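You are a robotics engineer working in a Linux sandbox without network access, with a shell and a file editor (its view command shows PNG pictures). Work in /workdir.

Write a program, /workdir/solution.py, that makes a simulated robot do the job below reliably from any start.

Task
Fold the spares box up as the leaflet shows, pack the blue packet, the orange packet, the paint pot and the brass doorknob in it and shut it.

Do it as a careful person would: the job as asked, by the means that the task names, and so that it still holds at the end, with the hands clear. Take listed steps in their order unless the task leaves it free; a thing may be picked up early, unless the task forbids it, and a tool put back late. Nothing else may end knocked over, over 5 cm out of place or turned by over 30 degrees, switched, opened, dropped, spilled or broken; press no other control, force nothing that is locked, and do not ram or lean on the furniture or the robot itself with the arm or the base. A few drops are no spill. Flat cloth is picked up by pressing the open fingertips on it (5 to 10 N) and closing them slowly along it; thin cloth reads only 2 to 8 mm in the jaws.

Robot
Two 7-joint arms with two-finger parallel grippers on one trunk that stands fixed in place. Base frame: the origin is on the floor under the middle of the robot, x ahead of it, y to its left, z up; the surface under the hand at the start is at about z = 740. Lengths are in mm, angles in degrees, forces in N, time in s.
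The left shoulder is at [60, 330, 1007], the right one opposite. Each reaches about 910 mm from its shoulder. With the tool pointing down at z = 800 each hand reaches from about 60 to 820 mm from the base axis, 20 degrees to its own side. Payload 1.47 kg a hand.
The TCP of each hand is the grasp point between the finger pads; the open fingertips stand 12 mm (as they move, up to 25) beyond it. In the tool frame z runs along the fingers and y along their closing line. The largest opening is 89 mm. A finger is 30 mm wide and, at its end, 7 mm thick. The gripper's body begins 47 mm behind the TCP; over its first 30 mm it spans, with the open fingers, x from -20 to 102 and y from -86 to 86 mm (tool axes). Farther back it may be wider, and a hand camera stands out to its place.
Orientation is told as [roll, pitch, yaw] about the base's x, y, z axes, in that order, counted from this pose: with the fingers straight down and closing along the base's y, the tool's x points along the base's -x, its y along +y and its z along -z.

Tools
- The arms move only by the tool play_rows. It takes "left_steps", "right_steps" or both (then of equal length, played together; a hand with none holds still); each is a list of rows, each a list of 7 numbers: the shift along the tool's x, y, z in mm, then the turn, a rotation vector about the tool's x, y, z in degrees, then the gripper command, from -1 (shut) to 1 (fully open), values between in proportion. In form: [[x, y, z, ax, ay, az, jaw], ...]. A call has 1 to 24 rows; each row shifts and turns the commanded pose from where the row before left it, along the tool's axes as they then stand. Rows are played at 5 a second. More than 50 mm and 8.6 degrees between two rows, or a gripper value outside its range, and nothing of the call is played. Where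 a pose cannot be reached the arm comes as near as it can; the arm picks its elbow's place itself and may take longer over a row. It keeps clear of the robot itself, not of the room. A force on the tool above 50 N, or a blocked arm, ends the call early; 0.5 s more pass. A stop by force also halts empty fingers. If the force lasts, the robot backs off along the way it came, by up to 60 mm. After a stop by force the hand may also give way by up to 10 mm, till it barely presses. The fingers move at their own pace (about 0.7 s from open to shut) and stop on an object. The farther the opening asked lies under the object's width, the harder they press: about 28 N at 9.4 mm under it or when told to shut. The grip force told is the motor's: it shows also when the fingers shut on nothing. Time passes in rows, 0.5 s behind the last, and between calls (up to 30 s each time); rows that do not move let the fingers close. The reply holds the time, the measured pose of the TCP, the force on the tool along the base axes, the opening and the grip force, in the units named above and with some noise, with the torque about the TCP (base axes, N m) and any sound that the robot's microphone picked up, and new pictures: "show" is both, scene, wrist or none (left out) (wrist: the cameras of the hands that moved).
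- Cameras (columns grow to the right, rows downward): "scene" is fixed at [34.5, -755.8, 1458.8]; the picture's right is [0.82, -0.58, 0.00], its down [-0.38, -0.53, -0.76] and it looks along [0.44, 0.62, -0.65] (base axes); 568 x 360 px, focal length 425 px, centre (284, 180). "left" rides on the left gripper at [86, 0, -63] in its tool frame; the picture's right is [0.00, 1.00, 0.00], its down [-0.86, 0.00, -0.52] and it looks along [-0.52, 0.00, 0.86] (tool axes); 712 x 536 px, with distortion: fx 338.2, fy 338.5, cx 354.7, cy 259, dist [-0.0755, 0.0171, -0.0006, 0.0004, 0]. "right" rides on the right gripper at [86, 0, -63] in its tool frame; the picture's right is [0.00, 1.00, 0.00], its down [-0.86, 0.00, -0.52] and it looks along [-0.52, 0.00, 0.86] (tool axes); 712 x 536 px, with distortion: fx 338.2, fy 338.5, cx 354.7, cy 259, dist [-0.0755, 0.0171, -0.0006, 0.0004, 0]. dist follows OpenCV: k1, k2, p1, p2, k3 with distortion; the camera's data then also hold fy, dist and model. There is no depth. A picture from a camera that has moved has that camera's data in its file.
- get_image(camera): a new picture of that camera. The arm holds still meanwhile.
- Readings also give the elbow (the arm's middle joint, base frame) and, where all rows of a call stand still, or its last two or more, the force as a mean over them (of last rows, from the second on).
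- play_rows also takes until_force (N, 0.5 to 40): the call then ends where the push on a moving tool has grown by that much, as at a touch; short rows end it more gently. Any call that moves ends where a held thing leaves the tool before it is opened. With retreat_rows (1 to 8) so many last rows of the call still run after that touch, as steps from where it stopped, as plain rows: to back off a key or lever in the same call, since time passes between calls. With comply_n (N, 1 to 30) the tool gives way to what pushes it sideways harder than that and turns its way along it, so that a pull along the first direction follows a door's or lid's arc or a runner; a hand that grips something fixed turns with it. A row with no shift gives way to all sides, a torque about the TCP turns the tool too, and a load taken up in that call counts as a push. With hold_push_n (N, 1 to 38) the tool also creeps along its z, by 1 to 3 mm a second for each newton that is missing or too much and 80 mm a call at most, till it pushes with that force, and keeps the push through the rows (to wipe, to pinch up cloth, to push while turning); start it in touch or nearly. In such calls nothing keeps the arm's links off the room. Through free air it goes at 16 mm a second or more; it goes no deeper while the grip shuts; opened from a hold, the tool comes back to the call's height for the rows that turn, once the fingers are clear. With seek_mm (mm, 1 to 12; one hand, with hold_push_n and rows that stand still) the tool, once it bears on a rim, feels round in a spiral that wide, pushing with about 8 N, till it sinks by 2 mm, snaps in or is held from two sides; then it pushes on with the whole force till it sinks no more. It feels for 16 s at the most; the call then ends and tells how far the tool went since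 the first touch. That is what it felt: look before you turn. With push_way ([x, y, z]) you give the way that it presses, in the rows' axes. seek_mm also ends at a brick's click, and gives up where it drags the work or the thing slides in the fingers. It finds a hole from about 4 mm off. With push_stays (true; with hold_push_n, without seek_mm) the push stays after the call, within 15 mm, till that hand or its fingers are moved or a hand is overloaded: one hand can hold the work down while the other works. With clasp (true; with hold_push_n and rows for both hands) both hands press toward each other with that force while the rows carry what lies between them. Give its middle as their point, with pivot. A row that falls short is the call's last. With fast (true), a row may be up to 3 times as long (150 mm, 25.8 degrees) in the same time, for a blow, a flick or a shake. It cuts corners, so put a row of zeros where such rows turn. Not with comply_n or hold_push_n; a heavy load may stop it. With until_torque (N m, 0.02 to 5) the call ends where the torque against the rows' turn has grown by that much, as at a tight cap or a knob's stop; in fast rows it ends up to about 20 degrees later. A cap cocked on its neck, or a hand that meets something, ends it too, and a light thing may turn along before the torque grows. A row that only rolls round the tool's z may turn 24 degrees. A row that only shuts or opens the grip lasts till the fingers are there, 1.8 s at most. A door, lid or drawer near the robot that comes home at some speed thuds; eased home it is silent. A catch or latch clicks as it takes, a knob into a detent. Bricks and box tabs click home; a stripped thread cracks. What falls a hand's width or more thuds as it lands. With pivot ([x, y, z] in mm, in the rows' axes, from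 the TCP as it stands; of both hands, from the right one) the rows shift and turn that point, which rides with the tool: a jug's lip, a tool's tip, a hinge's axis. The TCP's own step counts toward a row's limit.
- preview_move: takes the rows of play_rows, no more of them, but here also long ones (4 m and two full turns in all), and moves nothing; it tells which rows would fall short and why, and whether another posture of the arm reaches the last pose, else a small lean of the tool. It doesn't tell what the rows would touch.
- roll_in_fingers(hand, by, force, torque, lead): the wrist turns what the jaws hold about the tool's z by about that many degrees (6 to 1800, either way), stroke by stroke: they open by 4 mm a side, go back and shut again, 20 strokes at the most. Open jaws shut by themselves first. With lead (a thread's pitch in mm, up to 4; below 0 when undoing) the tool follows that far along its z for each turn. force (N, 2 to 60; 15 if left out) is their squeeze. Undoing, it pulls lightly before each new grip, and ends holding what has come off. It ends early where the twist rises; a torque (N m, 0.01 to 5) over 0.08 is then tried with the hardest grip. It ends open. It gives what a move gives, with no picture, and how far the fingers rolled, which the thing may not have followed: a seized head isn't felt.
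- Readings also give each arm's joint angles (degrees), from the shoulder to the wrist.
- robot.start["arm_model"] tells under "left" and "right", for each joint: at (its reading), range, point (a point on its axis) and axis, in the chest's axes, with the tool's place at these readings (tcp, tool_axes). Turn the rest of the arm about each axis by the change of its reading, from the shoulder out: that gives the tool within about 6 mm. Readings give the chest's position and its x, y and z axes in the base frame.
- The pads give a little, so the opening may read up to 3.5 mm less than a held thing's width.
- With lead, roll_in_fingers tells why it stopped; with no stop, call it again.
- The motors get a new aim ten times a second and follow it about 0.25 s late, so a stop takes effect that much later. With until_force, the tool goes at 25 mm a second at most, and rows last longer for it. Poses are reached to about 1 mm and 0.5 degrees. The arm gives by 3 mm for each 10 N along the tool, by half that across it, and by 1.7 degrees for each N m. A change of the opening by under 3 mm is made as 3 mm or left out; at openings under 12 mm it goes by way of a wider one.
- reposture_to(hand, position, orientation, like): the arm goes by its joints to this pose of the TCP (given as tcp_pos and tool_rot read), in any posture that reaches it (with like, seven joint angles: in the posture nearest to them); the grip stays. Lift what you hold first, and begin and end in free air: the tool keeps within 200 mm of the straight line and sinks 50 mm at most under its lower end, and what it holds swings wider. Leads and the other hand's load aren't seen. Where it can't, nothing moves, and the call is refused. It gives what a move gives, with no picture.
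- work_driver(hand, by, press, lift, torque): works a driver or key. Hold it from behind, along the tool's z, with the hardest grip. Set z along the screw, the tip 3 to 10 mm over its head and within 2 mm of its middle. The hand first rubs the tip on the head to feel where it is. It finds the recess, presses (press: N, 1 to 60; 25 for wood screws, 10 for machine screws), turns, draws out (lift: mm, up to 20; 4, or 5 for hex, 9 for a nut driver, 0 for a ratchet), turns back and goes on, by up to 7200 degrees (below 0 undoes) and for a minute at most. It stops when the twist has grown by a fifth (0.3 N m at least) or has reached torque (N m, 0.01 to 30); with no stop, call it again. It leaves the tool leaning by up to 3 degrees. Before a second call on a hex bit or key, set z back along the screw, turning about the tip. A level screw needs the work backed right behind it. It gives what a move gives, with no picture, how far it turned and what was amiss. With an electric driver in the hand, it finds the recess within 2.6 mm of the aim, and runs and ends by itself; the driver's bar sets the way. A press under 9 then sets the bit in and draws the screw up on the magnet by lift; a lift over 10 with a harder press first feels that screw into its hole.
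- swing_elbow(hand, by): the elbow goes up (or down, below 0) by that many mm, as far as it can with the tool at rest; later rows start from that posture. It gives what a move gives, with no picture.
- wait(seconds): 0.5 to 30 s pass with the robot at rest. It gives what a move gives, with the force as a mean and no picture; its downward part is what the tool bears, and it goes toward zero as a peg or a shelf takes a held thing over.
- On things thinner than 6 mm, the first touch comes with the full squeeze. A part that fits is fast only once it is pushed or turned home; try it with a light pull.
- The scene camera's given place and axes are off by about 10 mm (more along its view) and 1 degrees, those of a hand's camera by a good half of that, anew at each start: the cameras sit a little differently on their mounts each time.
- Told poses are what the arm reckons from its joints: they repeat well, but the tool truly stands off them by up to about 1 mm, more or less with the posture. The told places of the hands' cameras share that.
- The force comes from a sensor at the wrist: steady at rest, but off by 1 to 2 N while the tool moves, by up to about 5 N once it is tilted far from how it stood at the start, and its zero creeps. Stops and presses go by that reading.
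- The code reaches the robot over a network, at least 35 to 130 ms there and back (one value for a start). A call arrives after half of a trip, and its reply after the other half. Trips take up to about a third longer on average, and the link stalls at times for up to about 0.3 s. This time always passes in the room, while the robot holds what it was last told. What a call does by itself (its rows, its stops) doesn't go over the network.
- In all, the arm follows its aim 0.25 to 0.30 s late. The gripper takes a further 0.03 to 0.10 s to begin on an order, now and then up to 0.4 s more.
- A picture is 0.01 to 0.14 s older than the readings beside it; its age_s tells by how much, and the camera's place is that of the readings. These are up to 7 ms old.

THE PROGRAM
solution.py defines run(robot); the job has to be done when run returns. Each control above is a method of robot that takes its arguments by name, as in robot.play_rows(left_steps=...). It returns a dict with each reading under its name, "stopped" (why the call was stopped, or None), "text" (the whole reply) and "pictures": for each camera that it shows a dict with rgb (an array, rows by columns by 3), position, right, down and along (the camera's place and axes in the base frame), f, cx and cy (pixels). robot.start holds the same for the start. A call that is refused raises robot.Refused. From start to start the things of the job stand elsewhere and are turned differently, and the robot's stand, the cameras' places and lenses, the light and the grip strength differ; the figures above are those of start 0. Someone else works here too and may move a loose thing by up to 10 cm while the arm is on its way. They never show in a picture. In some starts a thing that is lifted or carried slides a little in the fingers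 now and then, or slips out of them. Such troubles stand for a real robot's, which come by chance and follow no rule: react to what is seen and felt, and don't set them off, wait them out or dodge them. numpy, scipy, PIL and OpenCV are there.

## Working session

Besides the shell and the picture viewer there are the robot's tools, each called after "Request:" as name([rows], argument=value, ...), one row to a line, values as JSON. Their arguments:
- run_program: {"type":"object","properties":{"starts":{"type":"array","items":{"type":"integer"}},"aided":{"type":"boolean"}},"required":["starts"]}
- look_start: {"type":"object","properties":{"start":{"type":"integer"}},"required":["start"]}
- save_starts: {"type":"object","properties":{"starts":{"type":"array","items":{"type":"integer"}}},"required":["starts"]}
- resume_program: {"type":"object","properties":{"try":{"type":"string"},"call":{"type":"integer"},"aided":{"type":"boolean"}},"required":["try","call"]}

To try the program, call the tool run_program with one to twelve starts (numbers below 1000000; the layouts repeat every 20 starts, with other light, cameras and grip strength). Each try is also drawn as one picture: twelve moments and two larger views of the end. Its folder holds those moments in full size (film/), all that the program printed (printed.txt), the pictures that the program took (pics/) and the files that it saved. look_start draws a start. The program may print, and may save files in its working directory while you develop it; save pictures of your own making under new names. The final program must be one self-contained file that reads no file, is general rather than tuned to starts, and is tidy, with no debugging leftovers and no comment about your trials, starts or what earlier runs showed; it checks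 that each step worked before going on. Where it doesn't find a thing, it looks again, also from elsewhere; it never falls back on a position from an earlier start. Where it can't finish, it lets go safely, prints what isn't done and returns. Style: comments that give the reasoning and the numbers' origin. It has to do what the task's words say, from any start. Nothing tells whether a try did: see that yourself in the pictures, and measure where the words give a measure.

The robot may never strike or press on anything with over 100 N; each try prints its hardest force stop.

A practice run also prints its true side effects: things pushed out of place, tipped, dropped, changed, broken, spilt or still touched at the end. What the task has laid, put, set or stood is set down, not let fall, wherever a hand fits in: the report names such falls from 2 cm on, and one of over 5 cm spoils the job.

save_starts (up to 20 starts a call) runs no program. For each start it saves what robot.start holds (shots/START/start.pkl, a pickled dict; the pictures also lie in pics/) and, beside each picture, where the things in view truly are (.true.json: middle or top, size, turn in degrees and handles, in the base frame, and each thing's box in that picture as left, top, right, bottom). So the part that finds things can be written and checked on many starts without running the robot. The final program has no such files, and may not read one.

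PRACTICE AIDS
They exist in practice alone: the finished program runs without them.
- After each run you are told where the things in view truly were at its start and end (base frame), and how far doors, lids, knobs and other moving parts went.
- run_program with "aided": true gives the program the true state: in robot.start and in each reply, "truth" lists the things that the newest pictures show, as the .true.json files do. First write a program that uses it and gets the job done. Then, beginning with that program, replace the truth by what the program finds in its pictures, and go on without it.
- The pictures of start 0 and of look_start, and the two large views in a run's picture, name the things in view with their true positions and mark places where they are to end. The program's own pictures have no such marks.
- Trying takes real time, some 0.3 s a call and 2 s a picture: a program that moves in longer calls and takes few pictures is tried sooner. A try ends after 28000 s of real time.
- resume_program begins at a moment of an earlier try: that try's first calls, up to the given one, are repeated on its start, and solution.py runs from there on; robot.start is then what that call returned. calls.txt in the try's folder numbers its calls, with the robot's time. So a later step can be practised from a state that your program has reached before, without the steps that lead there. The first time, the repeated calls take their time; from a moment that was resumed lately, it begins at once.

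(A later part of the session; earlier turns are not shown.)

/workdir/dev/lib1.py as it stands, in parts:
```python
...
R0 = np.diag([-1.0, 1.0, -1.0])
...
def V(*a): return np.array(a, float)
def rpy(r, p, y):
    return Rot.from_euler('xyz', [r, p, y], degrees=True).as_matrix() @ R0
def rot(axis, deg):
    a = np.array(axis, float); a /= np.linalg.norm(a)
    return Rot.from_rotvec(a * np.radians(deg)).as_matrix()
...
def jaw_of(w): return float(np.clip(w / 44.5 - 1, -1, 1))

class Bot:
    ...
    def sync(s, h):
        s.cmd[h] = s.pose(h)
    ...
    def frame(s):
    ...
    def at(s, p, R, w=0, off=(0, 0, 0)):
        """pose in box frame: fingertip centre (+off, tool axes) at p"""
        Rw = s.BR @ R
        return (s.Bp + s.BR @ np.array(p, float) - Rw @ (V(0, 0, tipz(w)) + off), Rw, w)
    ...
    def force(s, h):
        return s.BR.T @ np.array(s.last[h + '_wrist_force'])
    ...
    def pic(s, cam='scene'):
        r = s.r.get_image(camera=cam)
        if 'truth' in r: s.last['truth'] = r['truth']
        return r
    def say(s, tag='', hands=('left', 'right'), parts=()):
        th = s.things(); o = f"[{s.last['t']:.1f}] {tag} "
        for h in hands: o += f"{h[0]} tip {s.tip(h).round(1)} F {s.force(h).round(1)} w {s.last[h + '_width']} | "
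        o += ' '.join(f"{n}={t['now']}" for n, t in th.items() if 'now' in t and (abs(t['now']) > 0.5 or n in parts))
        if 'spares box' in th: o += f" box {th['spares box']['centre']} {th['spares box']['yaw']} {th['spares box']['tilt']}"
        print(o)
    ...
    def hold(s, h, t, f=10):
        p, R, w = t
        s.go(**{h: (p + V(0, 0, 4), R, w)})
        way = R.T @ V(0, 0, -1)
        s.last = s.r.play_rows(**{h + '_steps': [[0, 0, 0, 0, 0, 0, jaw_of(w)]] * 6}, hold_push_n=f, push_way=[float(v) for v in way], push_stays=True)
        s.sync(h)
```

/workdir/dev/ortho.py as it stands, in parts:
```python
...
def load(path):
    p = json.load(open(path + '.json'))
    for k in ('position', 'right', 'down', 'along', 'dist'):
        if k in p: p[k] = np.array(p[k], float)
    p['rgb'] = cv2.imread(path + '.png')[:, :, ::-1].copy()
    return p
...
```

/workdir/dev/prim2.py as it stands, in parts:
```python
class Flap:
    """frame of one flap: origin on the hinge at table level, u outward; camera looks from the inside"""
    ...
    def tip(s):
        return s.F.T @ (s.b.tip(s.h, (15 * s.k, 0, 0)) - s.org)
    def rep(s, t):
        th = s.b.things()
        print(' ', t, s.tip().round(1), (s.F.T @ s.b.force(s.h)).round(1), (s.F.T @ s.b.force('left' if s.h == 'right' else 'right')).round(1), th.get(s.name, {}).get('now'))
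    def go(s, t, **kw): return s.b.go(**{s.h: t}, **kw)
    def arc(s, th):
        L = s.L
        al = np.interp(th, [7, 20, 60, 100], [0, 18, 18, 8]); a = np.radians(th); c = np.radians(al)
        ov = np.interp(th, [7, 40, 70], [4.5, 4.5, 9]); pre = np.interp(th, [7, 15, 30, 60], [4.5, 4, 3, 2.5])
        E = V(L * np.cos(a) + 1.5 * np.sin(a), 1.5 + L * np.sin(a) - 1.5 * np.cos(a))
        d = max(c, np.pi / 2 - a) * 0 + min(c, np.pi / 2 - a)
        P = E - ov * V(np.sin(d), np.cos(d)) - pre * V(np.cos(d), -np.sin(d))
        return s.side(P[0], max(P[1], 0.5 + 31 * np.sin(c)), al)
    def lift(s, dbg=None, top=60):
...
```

View /workdir/a.png

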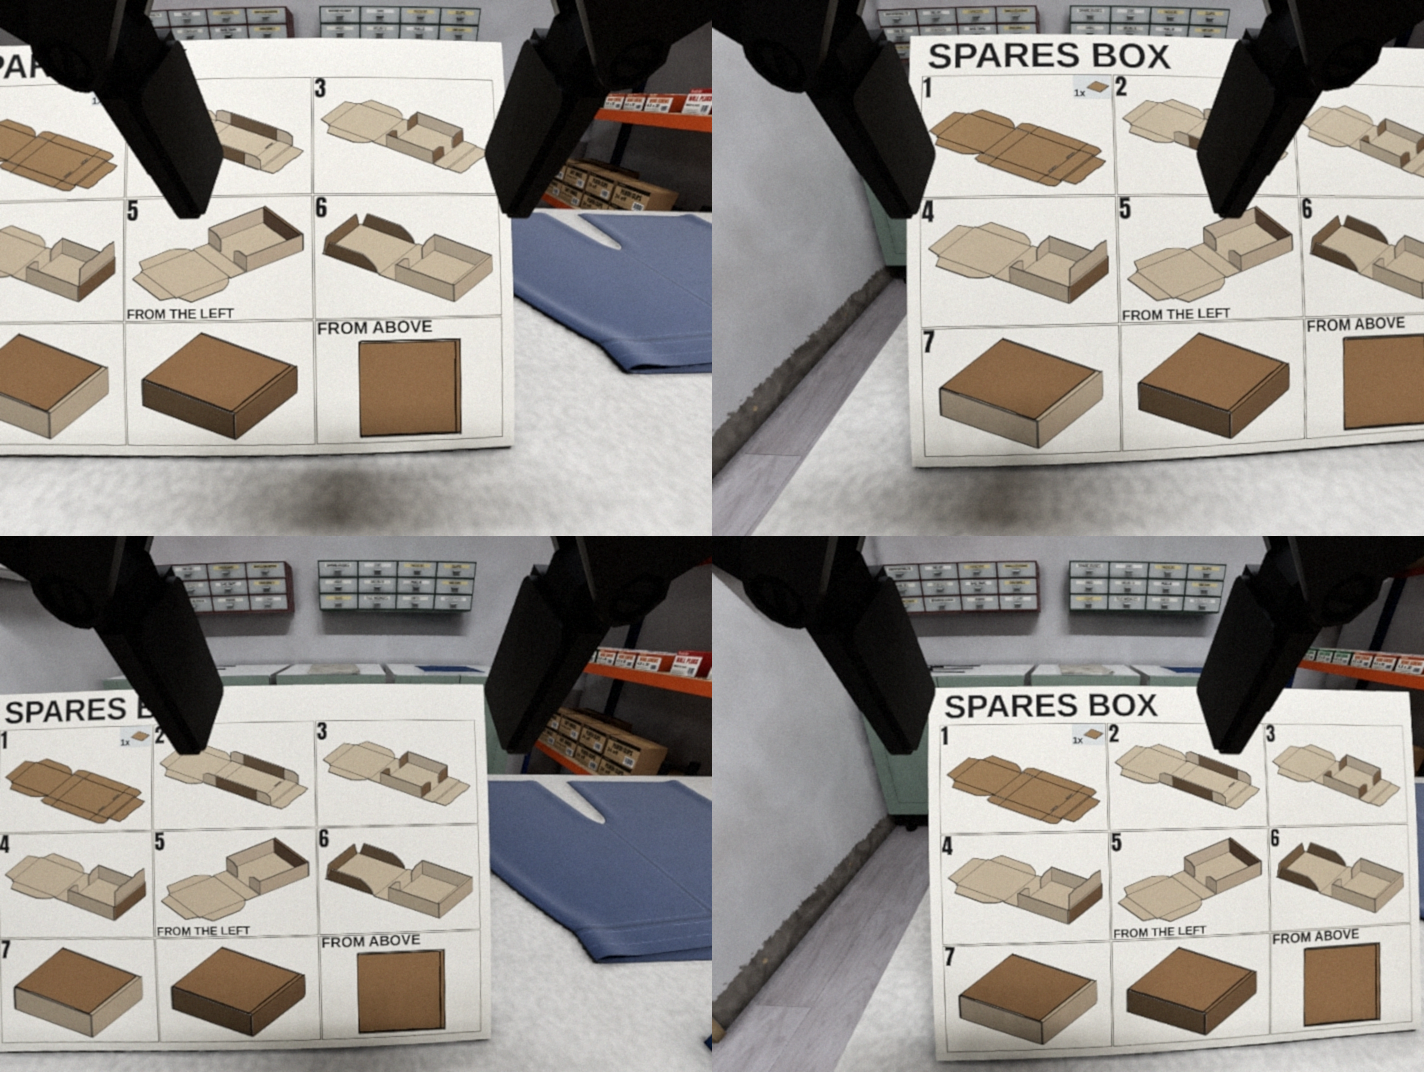

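View /workdir/runs/002_start0/pics/007_left.png

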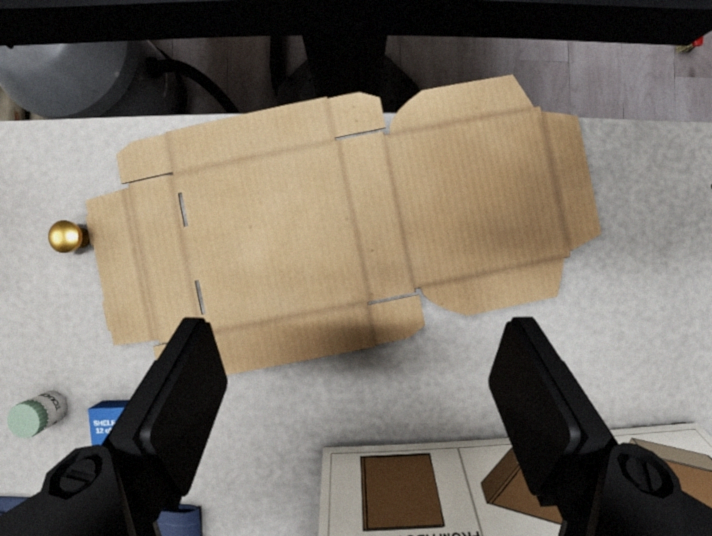

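```bash
cd /workdir; cat > dev/lay.py <<'EOF'
import json, glob, numpy as np
def truth(s):
    th = {}
    for f in sorted(glob.glob(f'shots/{s}/pics/000_*.true.json')):
        for t in json.load(open(f))['things']: th[t['name']] = t
    return th
if __name__ == '__main__':
    for s in range(20):
        th = truth(s); b = th['spares box']
        a = np.radians(b['yaw']); R = np.array([[np.cos(a), np.sin(a)], [-np.sin(a), np.cos(a)]])
        o = f"{s:2d} box {b['centre'][0]:4.0f} {b['centre'][1]:5.0f} {b['yaw']:4.0f} sz {b['size'][0]:.0f},{b['size'][1]:.0f} "
        l = th.get('spares box leaflet'); o += f"leaf {l['centre'][0]:.0f} {l['centre'][1]:4.0f} {l['yaw']:4.0f} " if l else 'leaf ?             '
        for n in ('blue packet', 'orange packet', 'paint pot', 'brass doorknob'):
            t = th.get(n)
            o += f"| {n[:3]} {t['centre'][0]:4.0f} {t['centre'][1]:5.0f} " if t else f'| {n[:3]}    ?     ? '
        print(o, [k for k in th if not k.startswith('spares') and k not in ('blue packet', 'orange packet', 'paint pot', 'brass doorknob')])
EOF
python3 dev/lay.py; python3 dev/ortho.py
```

```text
 0 box  424   -71   11 sz 173,183 leaf 735  200  -88 | blu  622  -232 | ora  368  -450 | pai  613  -321 | bra  423  -282  []
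 1 box  384   -38   16 sz 173,183 leaf ?             | blu  607  -370 | ora  577  -211 | pai  505  -300 | bra  416  -390  []
 2 box  411   221   12 sz 173,183 leaf ?             | blu  433  -122 | ora  338  -240 | pai  261   -43 | bra  339   -99  []
 3 box  484  -136   27 sz 173,183 leaf ?             | blu  485  -519 | ora  407  -416 | pai  573  -592 | bra  521  -420  []
 4 box  361    74    3 sz 173,183 leaf ?             | blu  402  -390 | ora  581  -309 | pai  476  -292 | bra  450  -218  []
 5 box  340   207   -1 sz 173,183 leaf 632  421  -80 | blu  424   -98 | ora  509  -212 | pai  317   -47 | bra  257   -86  []
 6 box  412   110    4 sz 173,183 leaf ?             | blu  434  -324 | ora  430  -229 | pai  245   -61 | bra  261  -203  []
 7 box  349   213   10 sz 173,183 leaf ?             | blu  403  -170 | ora  346   -52 | pai  476  -149 | bra  582   -33  []
 8 box  374   136    8 sz 173,183 leaf ?             | blu  351  -160 | ora  310  -248 | pai  246   -54 | bra  338   -87  []
 9 box  382    44   16 sz 173,183 leaf 698  191  -92 | blu  366  -435 | ora  473  -287 | pai  401  -204 | bra  350  -277  []
10 box  329   220    2 sz 173,183 leaf ?             | blu  401   -95 | ora  458  -276 | pai  296  -163 | bra  275  -232  []
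11 box  411    55   19 sz 173,183 leaf ?             | blu  486  -296 | ora  467  -187 | pai  432  -425 | bra  285  -185  []
12 box  400   136   23 sz 173,183 leaf ?             | blu  466  -208 | ora  262  -276 | pai  533  -169 | bra  366  -118  []
13 box  386    21  -28 sz 173,183 leaf ?             | blu  297  -275 | ora  396  -316 | pai  446  -419 | bra  564  -181  []
14 box  389   170   -8 sz 173,183 leaf ?             | blu  266  -100 | ora  421  -226 | pai  277  -198 | bra  397   -78  []
15 box  398   208   14 sz 173,183 leaf ?             | blu  317  -295 | ora  472  -150 | pai  297  -193 | bra  411   -43  []
16 box  448   -17   21 sz 173,183 leaf ?             | blu  481  -375 | ora  652  -366 | pai  406  -273 | bra  499  -309  []
17 box  375    12   15 sz 173,183 leaf ?             | blu  580  -334 | ora  617  -209 | pai  370  -455 | bra  425  -243  []
18 box  349   135    0 sz 173,183 leaf ?             | blu  279  -123 | ora  334  -225 | pai  584    -5 | bra  359  -305  []
19 box  401   130   -3 sz 173,183 leaf ?             | blu  417  -248 | ora  430  -153 | pai  319  -167 | bra  321   -76  []
```

View /workdir/a.png

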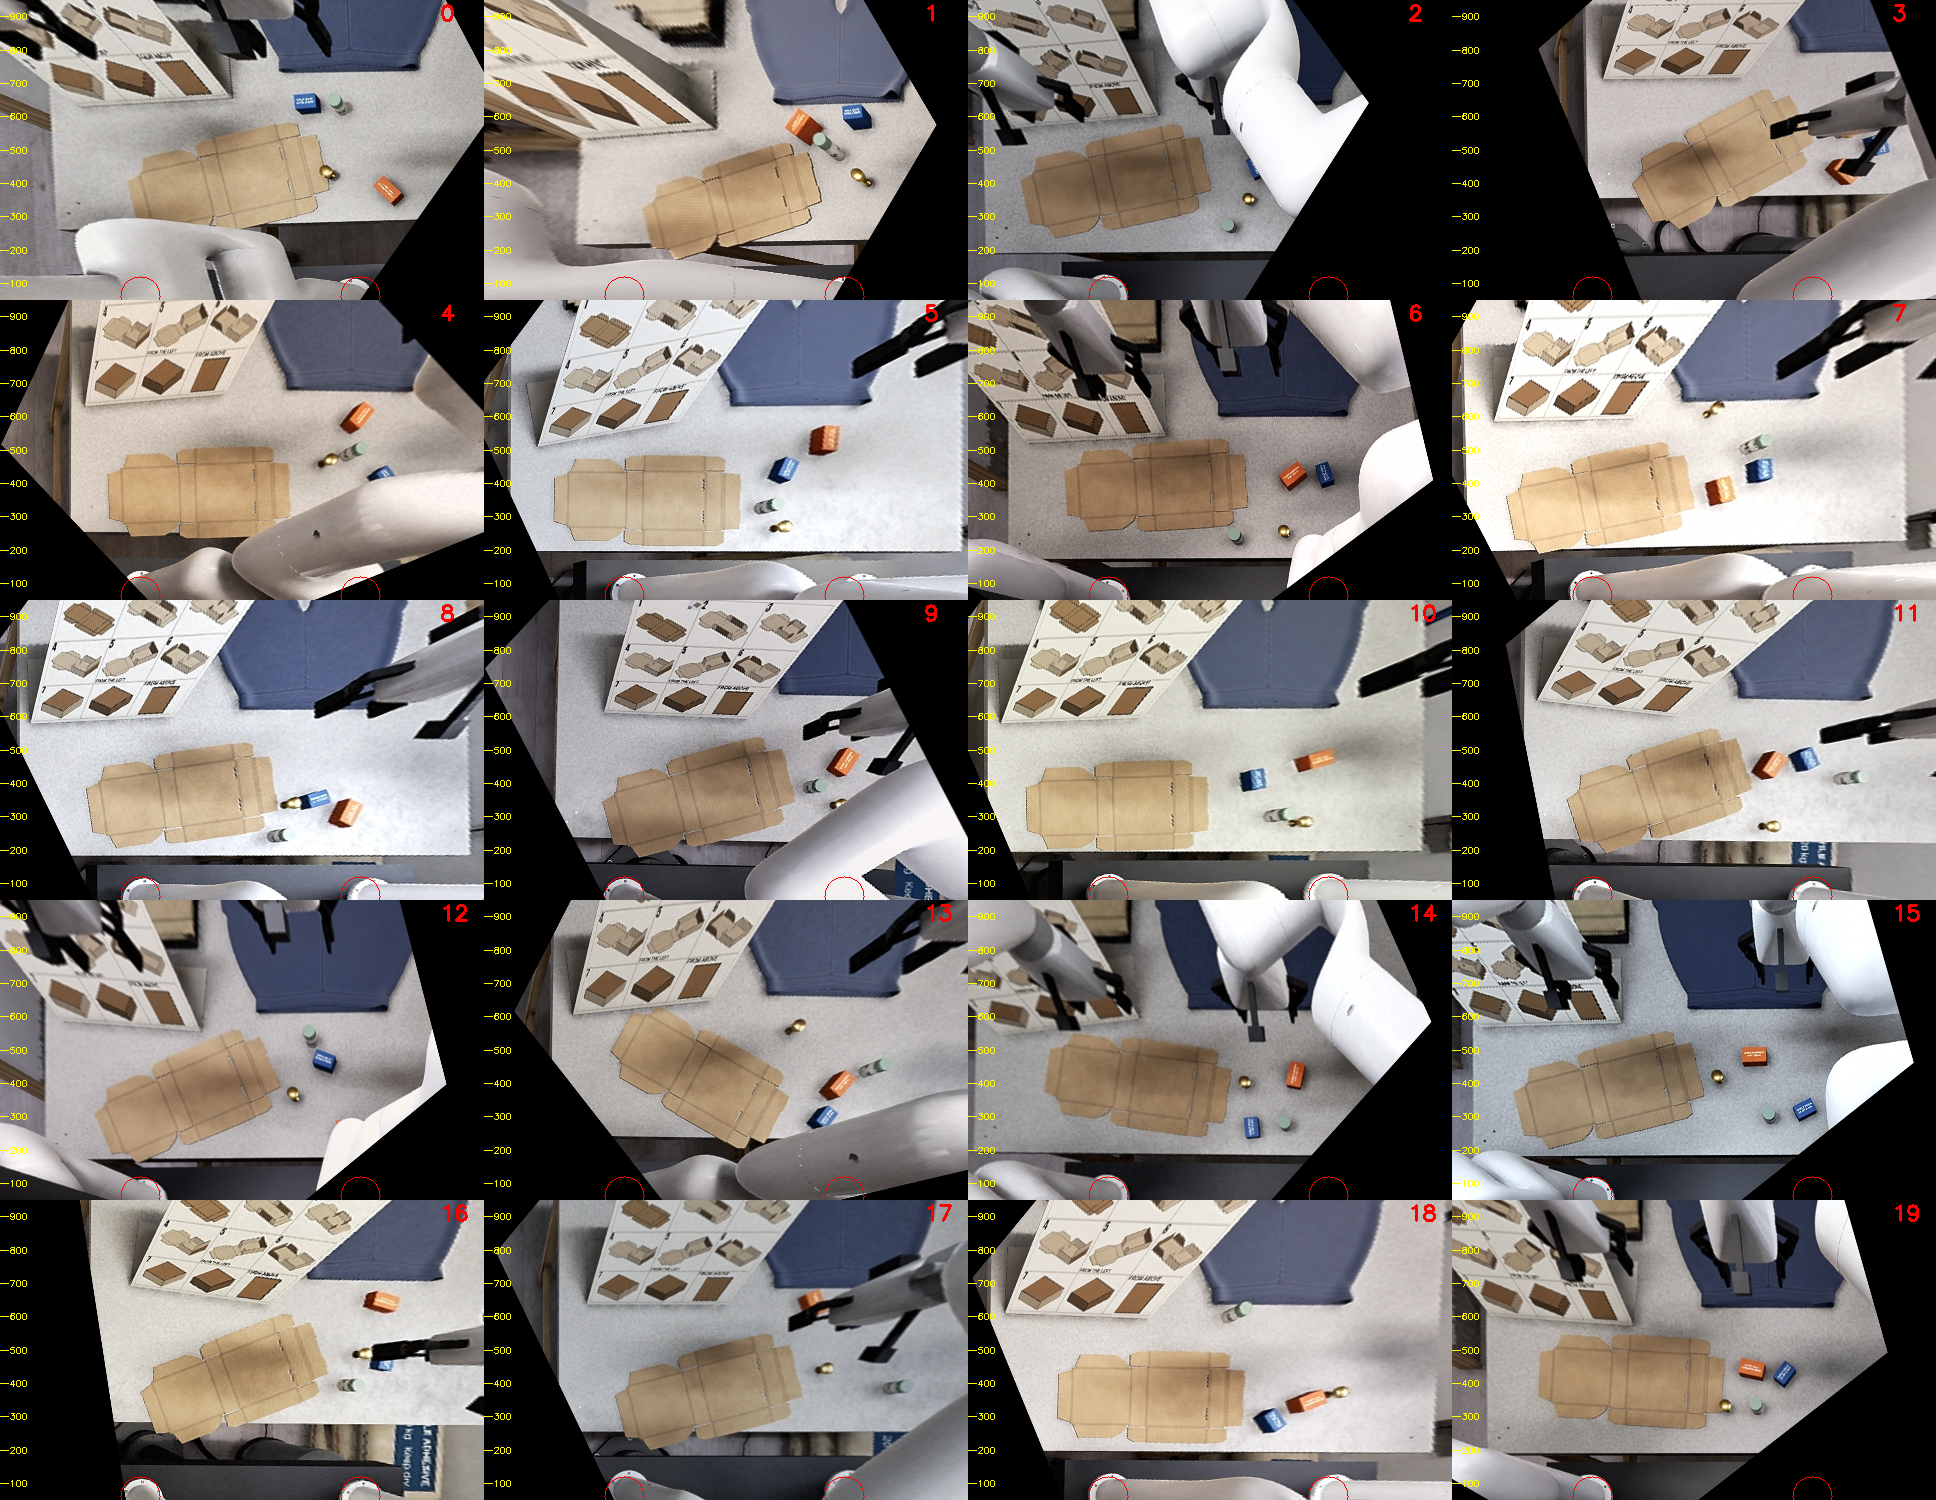

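```bash
cd /workdir; cat > dev/prim3.py <<'EOF'
def yawpath(b, h, p, y0, y1, w):
    p0 = b.cmd[h][0]; n = int(abs(y1 - y0) / 22) + 1
    return [(p0 + (np.array(p) - p0) * k / n, rpy(0, 0, y0 + (y1 - y0) * k / n), w) for k in range(1, n + 1)]
def holder(b, h, x, y, lean=30, f=20, w=40):
    R = rot(X, -lean) @ rpy(0, 0, 270) if h == 'left' else rot(X, lean) @ rpy(0, 0, 90)
    z = 3 + 15 * np.sin(np.radians(lean))
    b.go(**{h: b.at((x, y, 80), R, w)}, step=48)
    b.hold(h, b.at((x, y, z), R, w), f)
def unhold(b, h, z=90):
    p, R = b.cmd[h]
    for k in range(3):
        b.go(**{h: (p + V(0, 0, z), R)}, step=30)
        if not b.last['stopped']: break
def side(b, h, name, org, udeg, L=48, top=128, dbg=None):
    f = Flap(b, h, name, org, udeg, L)
    f.go(f.side(L + 7, 70, 0, 3), step=48)
    f.lift(dbg)
    f.go([f.arc(x) for x in np.linspace(68, top, 8)])
    b.last = b.r.wait(seconds=3.5)
    f.go([f.arc(x) for x in np.linspace(top, 70, 4)] + [f.side(35, 35, 5), f.side(35, 75, 0)], show='wrist'); f.rep('rest')
def ear(b, h, sx, sy, name, top=145, dbg=None):
    R = rpy(0, 0, 270 if sy > 0 else 90)
    def P(o, s, z, w): return b.at((sx * (86.5 + o + w / 2), sy * (88.2 + s + 15), z), R, w)
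    def C(psi, r, w):
        a = np.radians(psi)
        return P(-r * np.sin(a) + 1.5 * np.cos(a) + np.interp(psi, [70, 100], [9, 0]), r * np.cos(a) + 1.5 * np.sin(a), 17, w)
    b.go(**{h: P(30, 30, 75, 52)}, step=48)
    b.go(**{h: [P(30, 30, 17, 52)] + [C(a, 36, 52) for a in range(0, 121, 15)]}, step=20, show=dbg)
    if dbg: b.say('ear 120', (h,))
    a = np.radians(top); w = 42 * np.sin(a) - 1.5 * np.cos(a) + 1.5
    b.go(**{h: C(top, 42, w)}, n=4, show=dbg)
    if dbg: b.say('ear top', (h,))
    b.go(**{h: C(120, 36, 52)}, n=3)
    b.go(**{h: [C(90, 36, 52), P(-36, 18, 17, 52), P(-36, 18, 85, 52)]}, show='wrist')
    b.say(name, (h,))
EOF
cat dev/lib1.py dev/prim2.py dev/prim3.py > solution.py; cat >> solution.py <<'EOF'
def run(robot):
    b = Bot(robot); b.last['truth'] = robot.start['truth']; b.frame()
    b.go(left=(V(480, 250, 950), rpy(0, 0, 0), 50), right=yawpath(b, 'right', (380, -150, 950), 0, 90, 40), turn=8)
    holder(b, 'right', 0, -40); b.say('held')
    side(b, 'left', 'right side', (86.5, 20), 0)
    b.go(left=yawpath(b, 'left', b.at((0, 140, 90), R0)[0], 0, 90, 50), turn=8)
    b.go(left=yawpath(b, 'left', b.at((-140, 60, 90), R0)[0], 90, 180, 50), turn=8)
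    side(b, 'left', 'left side', (-86.5, 20), 180)
    b.go(left=yawpath(b, 'left', b.at((-140, 130, 90), R0)[0], 180, 270, 50), turn=8)
    ear(b, 'left', -1, 1, 'left back ear', dbg='wrist')
    ear(b, 'left', 1, 1, 'right back ear', dbg='wrist')
    unhold(b, 'right')
    b.go(right=b.at((0, -150, 90), rpy(0, 0, 90), 52))
    holder(b, 'left', 0, 40); b.say('held')
    ear(b, 'right', -1, -1, 'left front ear', dbg='wrist')
    ear(b, 'right', 1, -1, 'right front ear', dbg='wrist')
    b.pic('left'); b.pic('scene'); b.say('end')
EOF
```

```text
(no output)
```

Request:
run_program(starts=[4], aided=true)

```text
start 4: the program ran to its end; ended at 119 s after 61 calls; force stops 0; side effects: spares box is still touched; picture: runs/014_start4/film.png
truly, at the start (base frame, mm): spares box middle [361.0, 74.0, 741.0], turned 3.0 degrees; blue packet middle [402.0, -390.0, 751.0], turned 38.0 degrees; spares box inside top [361.0, 76.0, 743.0], turned 3.0 degrees; orange packet middle [581.0, -309.0, 752.0], turned 142.0 degrees; paint pot middle [476.0, -292.0, 758.0], turned -107.0 degrees; brass doorknob middle [450.0, -218.0, 755.0], turned 112.0 degrees; spares box right front ear middle [477.0, -38.0, 741.0], turned to -0.0 degrees (shut 90.0, open 0.0); spares box right side middle [472.0, 79.0, 741.0], turned to 0.0 degrees (shut 90.0, open 0.0); spares box front wall middle [366.0, -42.0, 741.0], turned to -0.0 degrees (shut 90.0, open 0.0); spares box wall top middle [368.0, -69.0, 741.0], turned to -0.0 degrees (shut 90.0, open 0.0); spares box inner wall middle [369.0, -96.0, 741.0], turned to 0.0 degrees (shut 90.0, open 0.0); spares box right back ear middle [466.0, 194.0, 741.0], turned to 0.0 degrees (shut 90.0, open 0.0);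 spares box left front ear middle [256.0, -48.0, 741.0], turned to -0.0 degrees (shut 90.0, open 0.0); spares box back wall middle [356.0, 190.0, 741.0], turned to -0.0 degrees (shut 90.0, open 0.0); spares box left side middle [251.0, 69.0, 741.0], turned to 0.0 degrees (shut 90.0, open 0.0); spares box left back ear middle [246.0, 184.0, 741.0], turned to 0.0 degrees (shut 90.0, open 0.0)
truly, at the end (base frame, mm): spares box middle [369.0, 72.0, 741.0], turned 0.0 degrees; blue packet middle [402.0, -390.0, 751.0], turned 38.0 degrees; spares box inside top [369.0, 74.0, 743.0], turned 0.0 degrees; paint pot middle [476.0, -292.0, 758.0], turned -107.0 degrees; brass doorknob middle [450.0, -218.0, 755.0], turned 112.0 degrees; spares box back wall middle [369.0, 188.0, 741.0], turned to 0.0 degrees (shut 90.0, open 0.0); spares box right front ear middle [462.0, -46.0, 764.0], turned to 1.4 degrees (shut 90.0, open 0.0); spares box right side middle [463.0, 72.0, 764.0], turned to 71.2 degrees (shut 90.0, open 0.0); spares box left side middle [258.0, 73.0, 742.0], turned to 1.7 degrees (shut 90.0, open 0.0); spares box right back ear middle [463.0, 187.0, 764.0], turned to 0.2 degrees (shut 90.0, open 0.0); spares box left back ear middle [259.0, 188.0, 742.0], turned to 0.0 degrees (shut 90.0, open 0.0); spares box front wall middle [368.0, -43.0, 742.0], turned to 0.1 degrees (shut 90.0, open 0.0); spares box wall top middle [368.0, -71.0, 742.0], turned to -0.0 degrees (shut 90.0, open 0.0); spares box inner wall middle [368.0, -98.0, 742.0], turned to -0.0 degrees (shut 90.0, open 0.0); spares box lid middle [370.0, 299.0, 741.0], turned to -0.0 degrees (shut 90.0, open 0.0); spares box left lid wing middle [269.0, 302.0, 742.0], turned to 0.0 degrees (shut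 90.0, open 0.0)
truly, parts that move: spares box right front ear turns from 90 (shut) to 0 (open) degrees: -0 at the start, -0 to 1.4 on the way, 1.4 at the end; spares box right side turns from 90 (shut) to 0 (open) degrees: 0 at the start, 0 to 125.3 on the way, 71.2 at the end; spares box front wall turns from 90 (shut) to 0 (open) degrees: -0 at the start, -0 to 0.1 on the way, 0.1 at the end; spares box wall top turns from 90 (shut) to 0 (open) degrees: -0 at the start, -0 to -0 on the way, -0 at the end; spares box inner wall turns from 90 (shut) to 0 (open) degrees: 0 at the start, 0 to 0 on the way, -0 at the end; spares box right back ear turns from 90 (shut) to 0 (open) degrees: 0 at the start, 0 to 3.1 on the way, 0.2 at the end; spares box left front ear turns from 90 (shut) to 0 (open) degrees: -0 at the start, -0 to -0 on the way, 0 at the end; spares box back wall turns from 90 (shut) to 0 (open) degrees: -0 at the start, -0 to -0 on the way, 0 at the end
 [48.1 -0.1 -2.3] [ 7.9 -0.8  2.9] [ 3.2  2.2 19.6] -0.0
  roll [47.4 -0.1 -0.4] [ 5.   0.7 -1.1] [ 2.9  1.7 19.2] 4.9
  yaw [46.7 -1.1 -0.1] [ 4.3 -0.2 -1.6] [ 2.5  1.9 19.7] 4.3
  level [45.4 -1.  -2.7] [ 4.5 -1.1 -0.4] [ 2.7  1.8 19.4] 3.1
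  rest [36.  -0.4 73. ] [-0.3 -0.2 -0.4] [ 2.4  1.4 20.7] 1.7
[74.6] ear 120 l tip [-80.6  87.   16.1] F [ 0.   0.  -0.4] w 52.8 | left side=1.7 right side=71.1 box [365.0, 76.0, 741.0] 2.0 0
[76.0] ear top l tip [-74.2  69.8  16.4] F [-0.1  0.2  0. ] w 26.8 | left side=1.7 right side=71.1 box [365.0, 76.0, 741.0] 2.0 0
[78.9] left back ear l tip [-77.  122.6  84.1] F [ 0.   0.  -0.4] w 52.0 | right side=71.1 left side=1.7 box [365.0, 76.0, 741.0] 2.0 0
[84.8] ear 120 l tip [79.4 87.2 16.8] F [ 0.5  0.1 -0.8] w 52.8 | right back ear=2.8 right side=83.4 left side=1.7 box [369.0, 73.0, 741.0] -1.0 0
[86.3] ear top l tip [78.  73.1 18. ] F [6.  3.2 1.3] w 27.6 | right back ear=3.1 right side=113.2 left side=1.7 box [368.0, 73.0, 741.0] 0.0 0
[90.0] right back ear l tip [ 76.4 122.2  84.7] F [-0.2  0.1 -0.3] w 51.6 | right side=71.2 left side=1.7 box [368.0, 73.0, 741.0] 0.0 0
  !! ['stopped in row 3 (right hand): the held thing left the tool; the commanded pose is now the measured one']
[98.0] held l tip [ 1.6 40.2 10.1] F [-2.8  2.6 21.3] w 41.2 | r tip [-1.00e-01 -1.50e+02  9.08e+01] F [ 0.1 -0.1 -0.1] w 52.0 | right side=71.2 left side=1.7 box [368.0, 73.0, 741.0] 0.0 0
[103.5] ear 120 r tip [-79.7 -86.3  17.3] F [ 0.2 -0.6  0. ] w 52.0 | left side=1.7 right side=71.2 box [368.0, 73.0, 741.0] 0.0 0
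[105.2] ear top r tip [-73.5 -69.8  17.3] F [-0.  -0.5  0. ] w 27.2 | left side=1.7 right side=71.2 box [368.0, 73.0, 741.0] 0.0 0
[107.9] left front ear r tip [ -75.4 -121.3   85.5] F [-0.3 -0.2  0.2] w 52.0 | right side=71.2 left side=1.7 box [368.0, 73.0, 741.0] 0.0 0
[114.5] ear 120 r tip [ 80.6 -86.7  18.2] F [-0.3 -0.1 -0.2] w 52.4 | right front ear=0.9 right side=71.2 left side=1.7 box [369.0, 73.0, 741.0] 0.0 0
[115.9] ear top r tip [ 77.5 -72.   17.5] F [ 3.5 -2.3 -0.1] w 26.8 | right front ear=0.9 right side=93.1 left side=1.7 box [369.0, 72.0, 741.0] 0.0 0
[118.8] right front ear r tip [  76.3 -121.9   85.2] F [-0.5 -0.2 -0.2] w 52.0 | right front ear=1.4 right side=71.2 left side=1.7 box [369.0, 72.0, 741.0] 0.0 0
[118.8] end l tip [ 2.  39.7 10.1] F [-2.2  2.1 20. ] w 40.8 | r tip [  76.3 -121.9   85.2] F [-0.5 -0.2 -0.2] w 52.0 | right front ear=1.4 right side=71.2 left side=1.7 box [369.0, 72.0, 741.0] 0.0 0
```

```bash
cd /workdir; head -22 runs/014_start4/printed.txt | cut -c1-220; cat runs/014_start4/calls.txt | tr '\n' ';'; ls runs/014_start4/pics | grep png | tr '\n' ' '
```

```text
frame [361.1  74.1 740. ] 2.58
[9.2] held l tip [126.2 170.8 187.4] F [-0.2  0.2 -0.4] w 50.1 | r tip [  0.8 -39.1   9.5] F [-4.7 -3.6 18.9] w 41.2 |  box [361.0, 74.0, 741.0] 3.0 0
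  !! ["stopped in row 7 (left hand): the force on the tool changed by as much as was asked; the commanded pose now lies on the row's line, as far along as the tool got"]
  table [56.3  0.3  0.4] [-0.3  0.  -0.1] [-4.6 -3.5 19.1] 0.0
  !! ["stopped in row 9 (left hand): the force on the tool changed by as much as was asked; the commanded pose now lies on the row's line, as far along as the tool got"]
  edge [49.9  0.5  0.7] [1.4 0.2 0.2] [-4.4 -3.4 19.1] 0.1
  du 0.716020797176725 dz 0.3679334537821432
  pre [49.6  0.6  1.1] [ 7.4  1.3 -0.6] [-4.7 -3.3 19.1] 0.8
  roll [47.8  1.9  3.5] [ 5.1  1.1 -2. ] [-4.7 -2.6 19.1] 6.5
  yaw [48.5  1.5  3.3] [ 6.   0.6 -1.2] [-4.7 -2.3 18.6] 5.9
  level [47.2  1.3  0.7] [ 5.5 -0.4 -2.1] [-4.7 -2.9 19.2] 6.2
  rest [36.   0.  75.5] [ 0.2 -0.1  0.2] [-5.7 -3.2 21.7] 71.2
  table [57.1 -0.8 -2.1] [-0.3  0.1 -0.1] [ 4.8  2.5 20.3] 0.0
  !! ["stopped in row 7 (left hand): the force on the tool changed by as much as was asked; the commanded pose now lies on the row's line, as far along as the tool got"]
  edge [50.2 -0.1 -2.1] [ 0.5  0.3 -0.3] [ 5.3  2.5 20.6] 0.0
  du 0.9644593368707319 dz -2.0842877453264914
  pre [48.1 -0.1 -2.3] [ 7.9 -0.8  2.9] [ 3.2  2.2 19.6] -0.0
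  roll [47.4 -0.1 -0.4] [ 5.   0.7 -1.1] [ 2.9  1.7 19.2] 4.9
  yaw [46.7 -1.1 -0.1] [ 4.3 -0.2 -1.6] [ 2.5  1.9 19.7] 4.3
  level [45.4 -1.  -2.7] [ 4.5 -1.1 -0.4] [ 2.7  1.8 19.4] 3.1
  rest [36.  -0.4 73. ] [-0.3 -0.2 -0.4] [ 2.4  1.4 20.7] 1.7
[74.6] ear 120 l tip [-80.6  87.   16.1] F [ 0.   0.  -0.4] w 52.8 | left side=1.7 right side=71.1 box [365.0, 76.0, 741.0] 2.0 0
1 4.7 s play_rows;2 6.3 s play_rows;3 7.3 s play_rows;4 9.2 s play_rows;5 10.8 s play_rows;6 11.9 s play_rows;7 13.9 s play_rows;8 14.8 s play_rows;9 17.2 s play_rows;10 18.4 s play_rows;11 19.7 s play_rows;12 21.3 s play_rows;13 22.8 s play_rows;14 25.4 s play_rows;15 27.6 s play_rows;16 31.8 s wait;17 34.1 s play_rows;18 37.6 s play_rows;19 41.2 s play_rows;20 42.3 s play_rows;21 43.4 s play_rows;22 45.5 s play_rows;23 46.3 s play_rows;24 48.4 s play_rows;25 49.7 s play_rows;26 50.9 s play_rows;27 52.4 s play_rows;28 53.8 s play_rows;29 57.4 s play_rows;30 59.6 s play_rows;31 63.7 s wait;32 66.0 s play_rows;33 69.4 s play_rows;34 70.8 s play_rows;35 74.6 s play_rows;36 76.0 s play_rows;37 77.3 s play_rows;38 78.9 s play_rows;39 81.4 s play_rows;40 84.8 s play_rows;41 86.3 s play_rows;42 88.3 s play_rows;43 90.0 s play_rows;44 91.0 s play_rows;45 92.1 s play_rows;46 93.7 s play_rows;47 95.1 s play_rows;48 96.2 s play_rows;49 98.0 s play_rows;50 100.2 s play_rows;51 103.5 s play_rows;52 105.2 s play_rows;53 106.4 s play_rows;54 107.9 s play_rows;55 110.5 s play_rows;56 114.5 s play_rows;57 115.9 s play_rows;58 117.2 s play_rows;59 118.8 s play_rows;60 118.9 s get_image;61 119.0 s get_image;000_left.png 000_right.png 000_scene.png 022_left.png 042_left.png 046_left.png 048_left.png 050_left.png 053_left.png 054_left.png 057_left.png 067_right.png 068_right.png 071_right.png 073_right.png 075_right.png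 077_right.png 078_left.png 079_scene.png 
```

View /workdir/runs/014_start4/film.png

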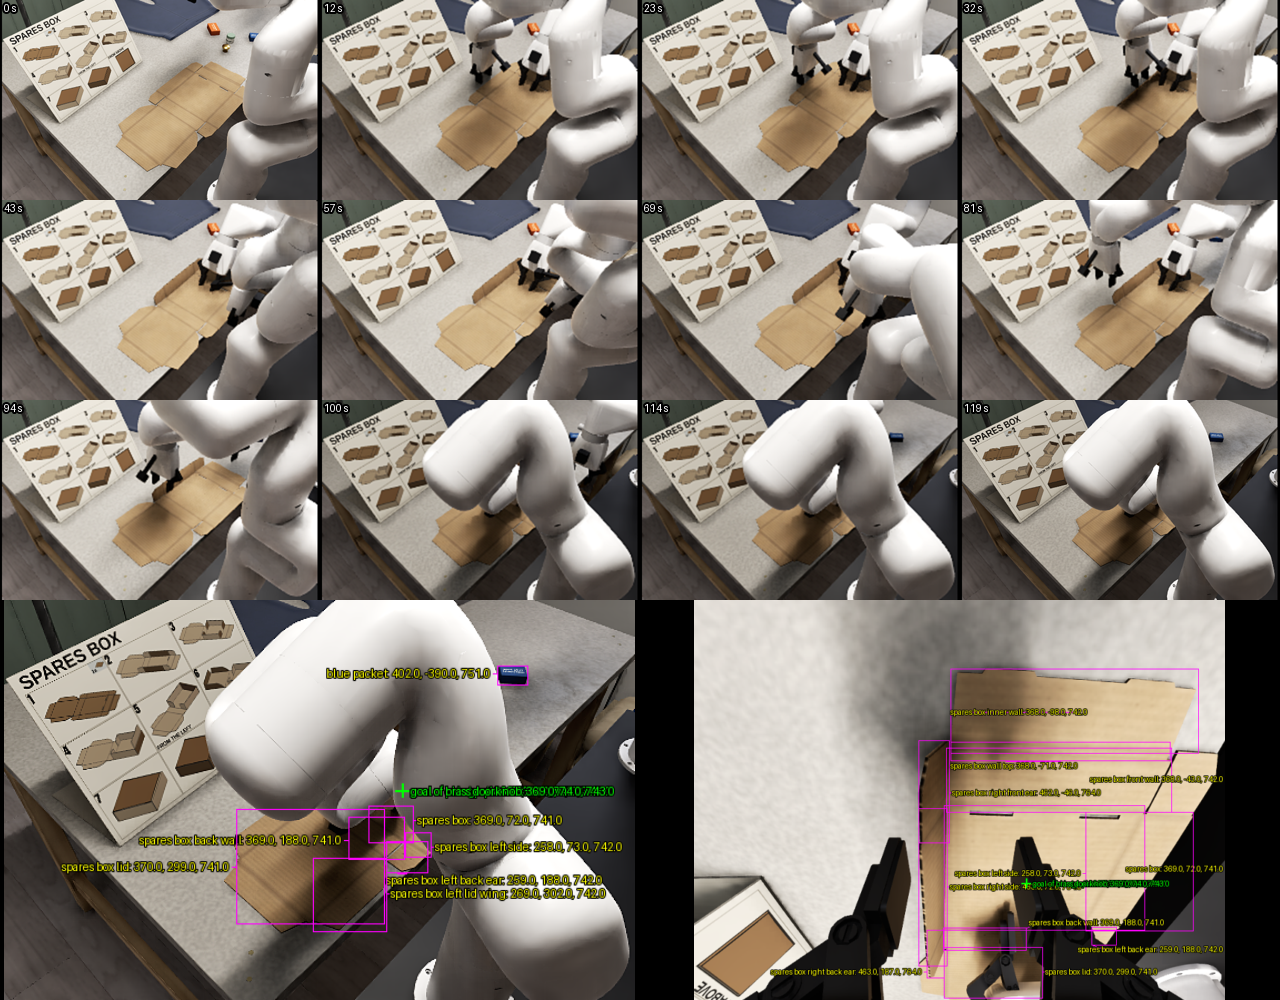

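```bash
cd /workdir; python3 - <<'EOF'
s=open('dev/prim3.py').read()
a=s.index('def holder'); c=s.index('def unhold')
s=s[:a]+'''def holder(b, h, x, y, lean=30, f=25, w=40):
    R = rot(X, -lean) @ rpy(0, 0, 270) if h == 'left' else rot(X, lean) @ rpy(0, 0, 90)
    z = 3 + 15 * np.sin(np.radians(lean))
    b.go(**{h: b.at((x, y, 80), R, w)}, step=48)
    b.go(**{h: b.at((x, y, z + 4), R, w)}); b.bias = b.force(h); b.hf = f
    brace(b, h, None)
def brace(b, h, want, tol=1.0):
    R = b.cmd[h][1]; way = [float(v) for v in R.T @ V(0, 0, -1)]; j = jaw_of(b.w[h])
    d = V(0, 0, 0)
    if want is not None:
        d[:2] = (np.array(want) + (b.force(h) - b.bias)[:2]) / 1.8
    n = 6 if want is None else 3
    b.last = b.r.play_rows(**{h + '_steps': [[*map(float, R.T @ b.BR @ d / n), 0, 0, 0, j]] * n}, hold_push_n=b.hf, push_way=way, push_stays=True)
    b.sync(h)
    print('  brace', want, d.round(1), 'bias', b.bias.round(1), 'net', (b.force(h) - b.bias).round(1), b.tip(h).round(1), b.last['stopped'])
'''+s[c:]
s=s.replace("P(30, 30, 75, 52)","P(42, 30, 75, 52)").replace("P(30, 30, 17, 52)","P(42, 30, 17, 52)")
s=s.replace("""    b.go(**{h: [P(42, 30, 17, 52)] + [C(a, 36, 52) for a in range(0, 121, 15)]}, step=20, show=dbg)
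""","""    b.go(**{h: [P(42, 30, 17, 52), C(0, 36, 52)]}, step=20, show=dbg); b.say('ear 0', (h,))
    for a in range(15, 121, 15):
        b.go(**{h: C(a, 36, 52)}, show=dbg)
        if dbg: b.say(f'ear {a}', (h,))
""")
open('dev/prim3.py','w').write(s)
EOF
cat dev/lib1.py dev/prim2.py dev/prim3.py > solution.py; cat >> solution.py <<'EOF'
def run(robot):
    b = Bot(robot); b.last['truth'] = robot.start['truth']; b.frame()
    b.go(left=(V(480, 250, 950), rpy(0, 0, 0), 50), right=yawpath(b, 'right', (380, -150, 950), 0, 90, 40), turn=8)
    holder(b, 'right', 0, -40); brace(b, 'right', (4, 0)); b.say('held')
    side(b, 'left', 'right side', (86.5, 20), 0); b.frame()
    b.go(left=yawpath(b, 'left', b.at((0, 140, 90), R0)[0], 0, 90, 50), turn=8)
    b.go(left=yawpath(b, 'left', b.at((-140, 60, 90), R0)[0], 90, 180, 50), turn=8)
    brace(b, 'right', (-4, 0)); b.pic('left'); b.frame()
    side(b, 'left', 'left side', (-86.5, 20), 180); b.frame()
    b.go(left=yawpath(b, 'left', b.at((-140, 130, 90), R0)[0], 180, 270, 50), turn=8)
    ear(b, 'left', -1, 1, 'left back ear', dbg='wrist')
    b.pic('right'); b.pic('scene'); b.say('end')
EOF
```

```text
(no output)
```

Request:
run_program(starts=[4], aided=true)

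```text
start 4: the program ran to its end; ended at 88 s after 51 calls; force stops 0; side effects: spares box is still touched; picture: runs/015_start4/film.png
truly, at the start (base frame, mm): spares box middle [361.0, 74.0, 741.0], turned 3.0 degrees; blue packet middle [402.0, -390.0, 751.0], turned 38.0 degrees; spares box inside top [361.0, 76.0, 743.0], turned 3.0 degrees; orange packet middle [581.0, -309.0, 752.0], turned 142.0 degrees; paint pot middle [476.0, -292.0, 758.0], turned -107.0 degrees; brass doorknob middle [450.0, -218.0, 755.0], turned 112.0 degrees; spares box right front ear middle [477.0, -38.0, 741.0], turned to -0.0 degrees (shut 90.0, open 0.0); spares box right side middle [472.0, 79.0, 741.0], turned to 0.0 degrees (shut 90.0, open 0.0); spares box front wall middle [366.0, -42.0, 741.0], turned to -0.0 degrees (shut 90.0, open 0.0); spares box wall top middle [368.0, -69.0, 741.0], turned to -0.0 degrees (shut 90.0, open 0.0); spares box inner wall middle [369.0, -96.0, 741.0], turned to 0.0 degrees (shut 90.0, open 0.0); spares box right back ear middle [466.0, 194.0, 741.0], turned to 0.0 degrees (shut 90.0, open 0.0); spares box left front ear middle [256.0, -48.0, 741.0], turned to -0.0 degrees (shut 90.0, open 0.0); spares box back wall middle [356.0, 190.0, 741.0], turned to -0.0 degrees (shut 90.0, open 0.0); spares box left side middle [251.0, 69.0, 741.0], turned to 0.0 degrees (shut 90.0, open 0.0); spares box left back ear middle [246.0, 184.0, 741.0], turned to 0.0 degrees (shut 90.0, open 0.0)
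truly, at the end (base frame, mm): spares box middle [363.0, 75.0, 741.0], turned 2.0 degrees; blue packet middle [402.0, -390.0, 751.0], turned 38.0 degrees; spares box inside top [363.0, 76.0, 743.0], turned 2.0 degrees; spares box front wall middle [368.0, -41.0, 742.0], turned to 0.0 degrees (shut 90.0, open 0.0); spares box left back ear middle [290.0, 168.0, 772.0], turned to 73.1 degrees (shut 90.0, open 0.0); spares box wall top middle [369.0, -68.0, 742.0], turned to -0.0 degrees (shut 90.0, open 0.0); spares box left side middle [269.0, 71.0, 765.0], turned to 72.2 degrees (shut 90.0, open 0.0); spares box right side middle [457.0, 79.0, 764.0], turned to 71.3 degrees (shut 90.0, open 0.0); spares box left front ear middle [274.0, -47.0, 764.0], turned to 0.0 degrees (shut 90.0, open 0.0); spares box right front ear middle [462.0, -39.0, 764.0], turned to 0.0 degrees (shut 90.0, open 0.0); spares box inner wall middle [370.0, -95.0, 742.0], turned to -0.0 degrees (shut 90.0, open 0.0); spares box back wall middle [358.0, 190.0, 741.0], turned to 0.0 degrees (shut 90.0, open 0.0); spares box left lid wing middle [252.0, 300.0, 742.0], turned to 0.0 degrees (shut 90.0, open 0.0); spares box lid middle [353.0, 301.0, 741.0], turned to -0.0 degrees (shut 90.0, open 0.0); spares box right back ear middle [452.0, 194.0, 764.0], turned to 0.0 degrees (shut 90.0, open 0.0); spares box right lid wing middle [454.0, 308.0, 742.0], turned to 0.0 degrees (shut 90.0, open 0.0)
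truly, parts that move: spares box right front ear turns from 90 (shut) to 0 (open) degrees: -0 at the start, -0 to -0 on the way, 0 at the end; spares box right side turns from 90 (shut) to 0 (open) degrees: 0 at the start, 0 to 125.6 on the way, 71.3 at the end; spares box front wall turns from 90 (shut) to 0 (open) degrees: -0 at the start, -0 to -0 on the way, 0 at the end; spares box wall top turns from 90 (shut) to 0 (open) degrees: -0 at the start, -0 to -0 on the way, -0 at the end; spares box inner wall turns from 90 (shut) to 0 (open) degrees: 0 at the start, 0 to 0 on the way, -0 at the end; spares box right back ear turns from 90 (shut) to 0 (open) degrees: 0 at the start, 0 to 0 on the way, 0 at the end; spares box left front ear turns from 90 (shut) to 0 (open) degrees: -0 at the start, -0 to -0 on the way, 0 at the end; spares box back wall turns from 90 (shut) to 0 (open) degrees: -0 at the start, -0 to -0 on the way, 0 at the end
the row's line, as far along as the tool got"]
  edge [49.6  0.1 -0.2] [ 0.6  0.3 -0.5] [ 2.4 -0.  25.6] 0.0
  du 0.3335835710388153 dz -0.4574164031400869
  pre [48.5  0.1 -1.1] [11.8 -0.   4.9] [ 2.   0.1 25.6] -0.0
  roll [48.2 -0.1  1.4] [ 6.4  2.3 -1.9] [ 1.9 -0.  25.3] 6.0
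  yaw [47.1 -0.9  1.3] [ 4.1  0.2 -2.1] [ 0.3 -0.3 24.1] 5.3
  level [46.2 -1.5 -2. ] [ 5.2 -0.6 -1.9] [ 0.3 -0.4 23.9] 3.8
  rest [35.8  0.  74. ] [0.1 0.1 0. ] [ 0.7 -0.1 24.8] 72.9
frame [362.8  74.6 740. ] 2.42
[76.5] ear 0 l tip [-123.1  139.6   16.1] F [-0.6  0.1 -0.2] w 52.8 | left back ear=15.8 left side=80.3 right side=71.3 box [363.0, 75.0, 741.0] 2.0 0
[77.4] ear 15 l tip [-113.5  138.4   16.6] F [-0.9  0.1 -0.5] w 52.8 | left back ear=26.1 left side=82.5 right side=71.3 box [363.0, 75.0, 741.0] 2.0 0
[78.3] ear 30 l tip [-104.2  134.9   16.8] F [-0.9  0.1 -0.1] w 52.8 | left back ear=37.2 left side=82.9 right side=71.3 box [363.0, 75.0, 741.0] 2.0 0
[79.1] ear 45 l tip [-96.5 129.1  17. ] F [-1.   0.2 -0.2] w 52.8 | left back ear=49.5 left side=83.6 right side=71.3 box [363.0, 75.0, 741.0] 2.0 0
[80.0] ear 60 l tip [-90.9 122.3  17. ] F [-1.1  0.6  0.1] w 52.8 | left back ear=63.0 left side=83.6 right side=71.3 box [363.0, 75.0, 741.0] 2.0 0
[80.8] ear 75 l tip [-85.2 113.9  16.9] F [-0.6  0.6 -0.4] w 52.8 | left back ear=76.8 left side=83.4 right side=71.3 box [363.0, 75.0, 741.0] 2.0 0
[81.7] ear 90 l tip [-78.3 104.6  17.2] F [-0.4  0.8  0.1] w 52.8 | left back ear=90.3 left side=82.9 right side=71.3 box [363.0, 75.0, 741.0] 2.0 0
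[82.5] ear 105 l tip [-77.1  95.4  17.3] F [-0.4  0.9  0.1] w 52.8 | left back ear=103.7 left side=78.7 right side=71.3 box [363.0, 75.0, 741.0] 2.0 0
[83.7] ear 120 l tip [-80.   86.3  16.4] F [0.  0.5 0.3] w 52.8 | left back ear=117.4 left side=75.6 right side=71.3 box [363.0, 75.0, 741.0] 2.0 0
[83.7] ear 120 l tip [-80.   86.3  16.4] F [0.  0.5 0.3] w 52.8 | left back ear=117.4 left side=75.6 right side=71.3 box [363.0, 75.0, 741.0] 2.0 0
[85.1] ear top l tip [-75.   70.   16.3] F [-1.1  1.7  0.3] w 27.2 | left back ear=144.6 left side=88.8 right side=71.3 box [363.0, 75.0, 741.0] 2.0 0
[88.0] left back ear l tip [-76.4 121.7  85. ] F [-0.3  0.2 -0.1] w 52.4 | left back ear=73.1 left side=72.2 right side=71.3 box [363.0, 75.0, 741.0] 2.0 0
[88.0] end l tip [-76.4 121.7  85. ] F [-0.3  0.2 -0.1] w 52.4 | r tip [ -2.5 -39.6   9.5] F [-0.6 -0.1 24.7] w 41.2 | left back ear=73.1 left side=72.2 right side=71.3 box [363.0, 75.0, 741.0] 2.0 0
```

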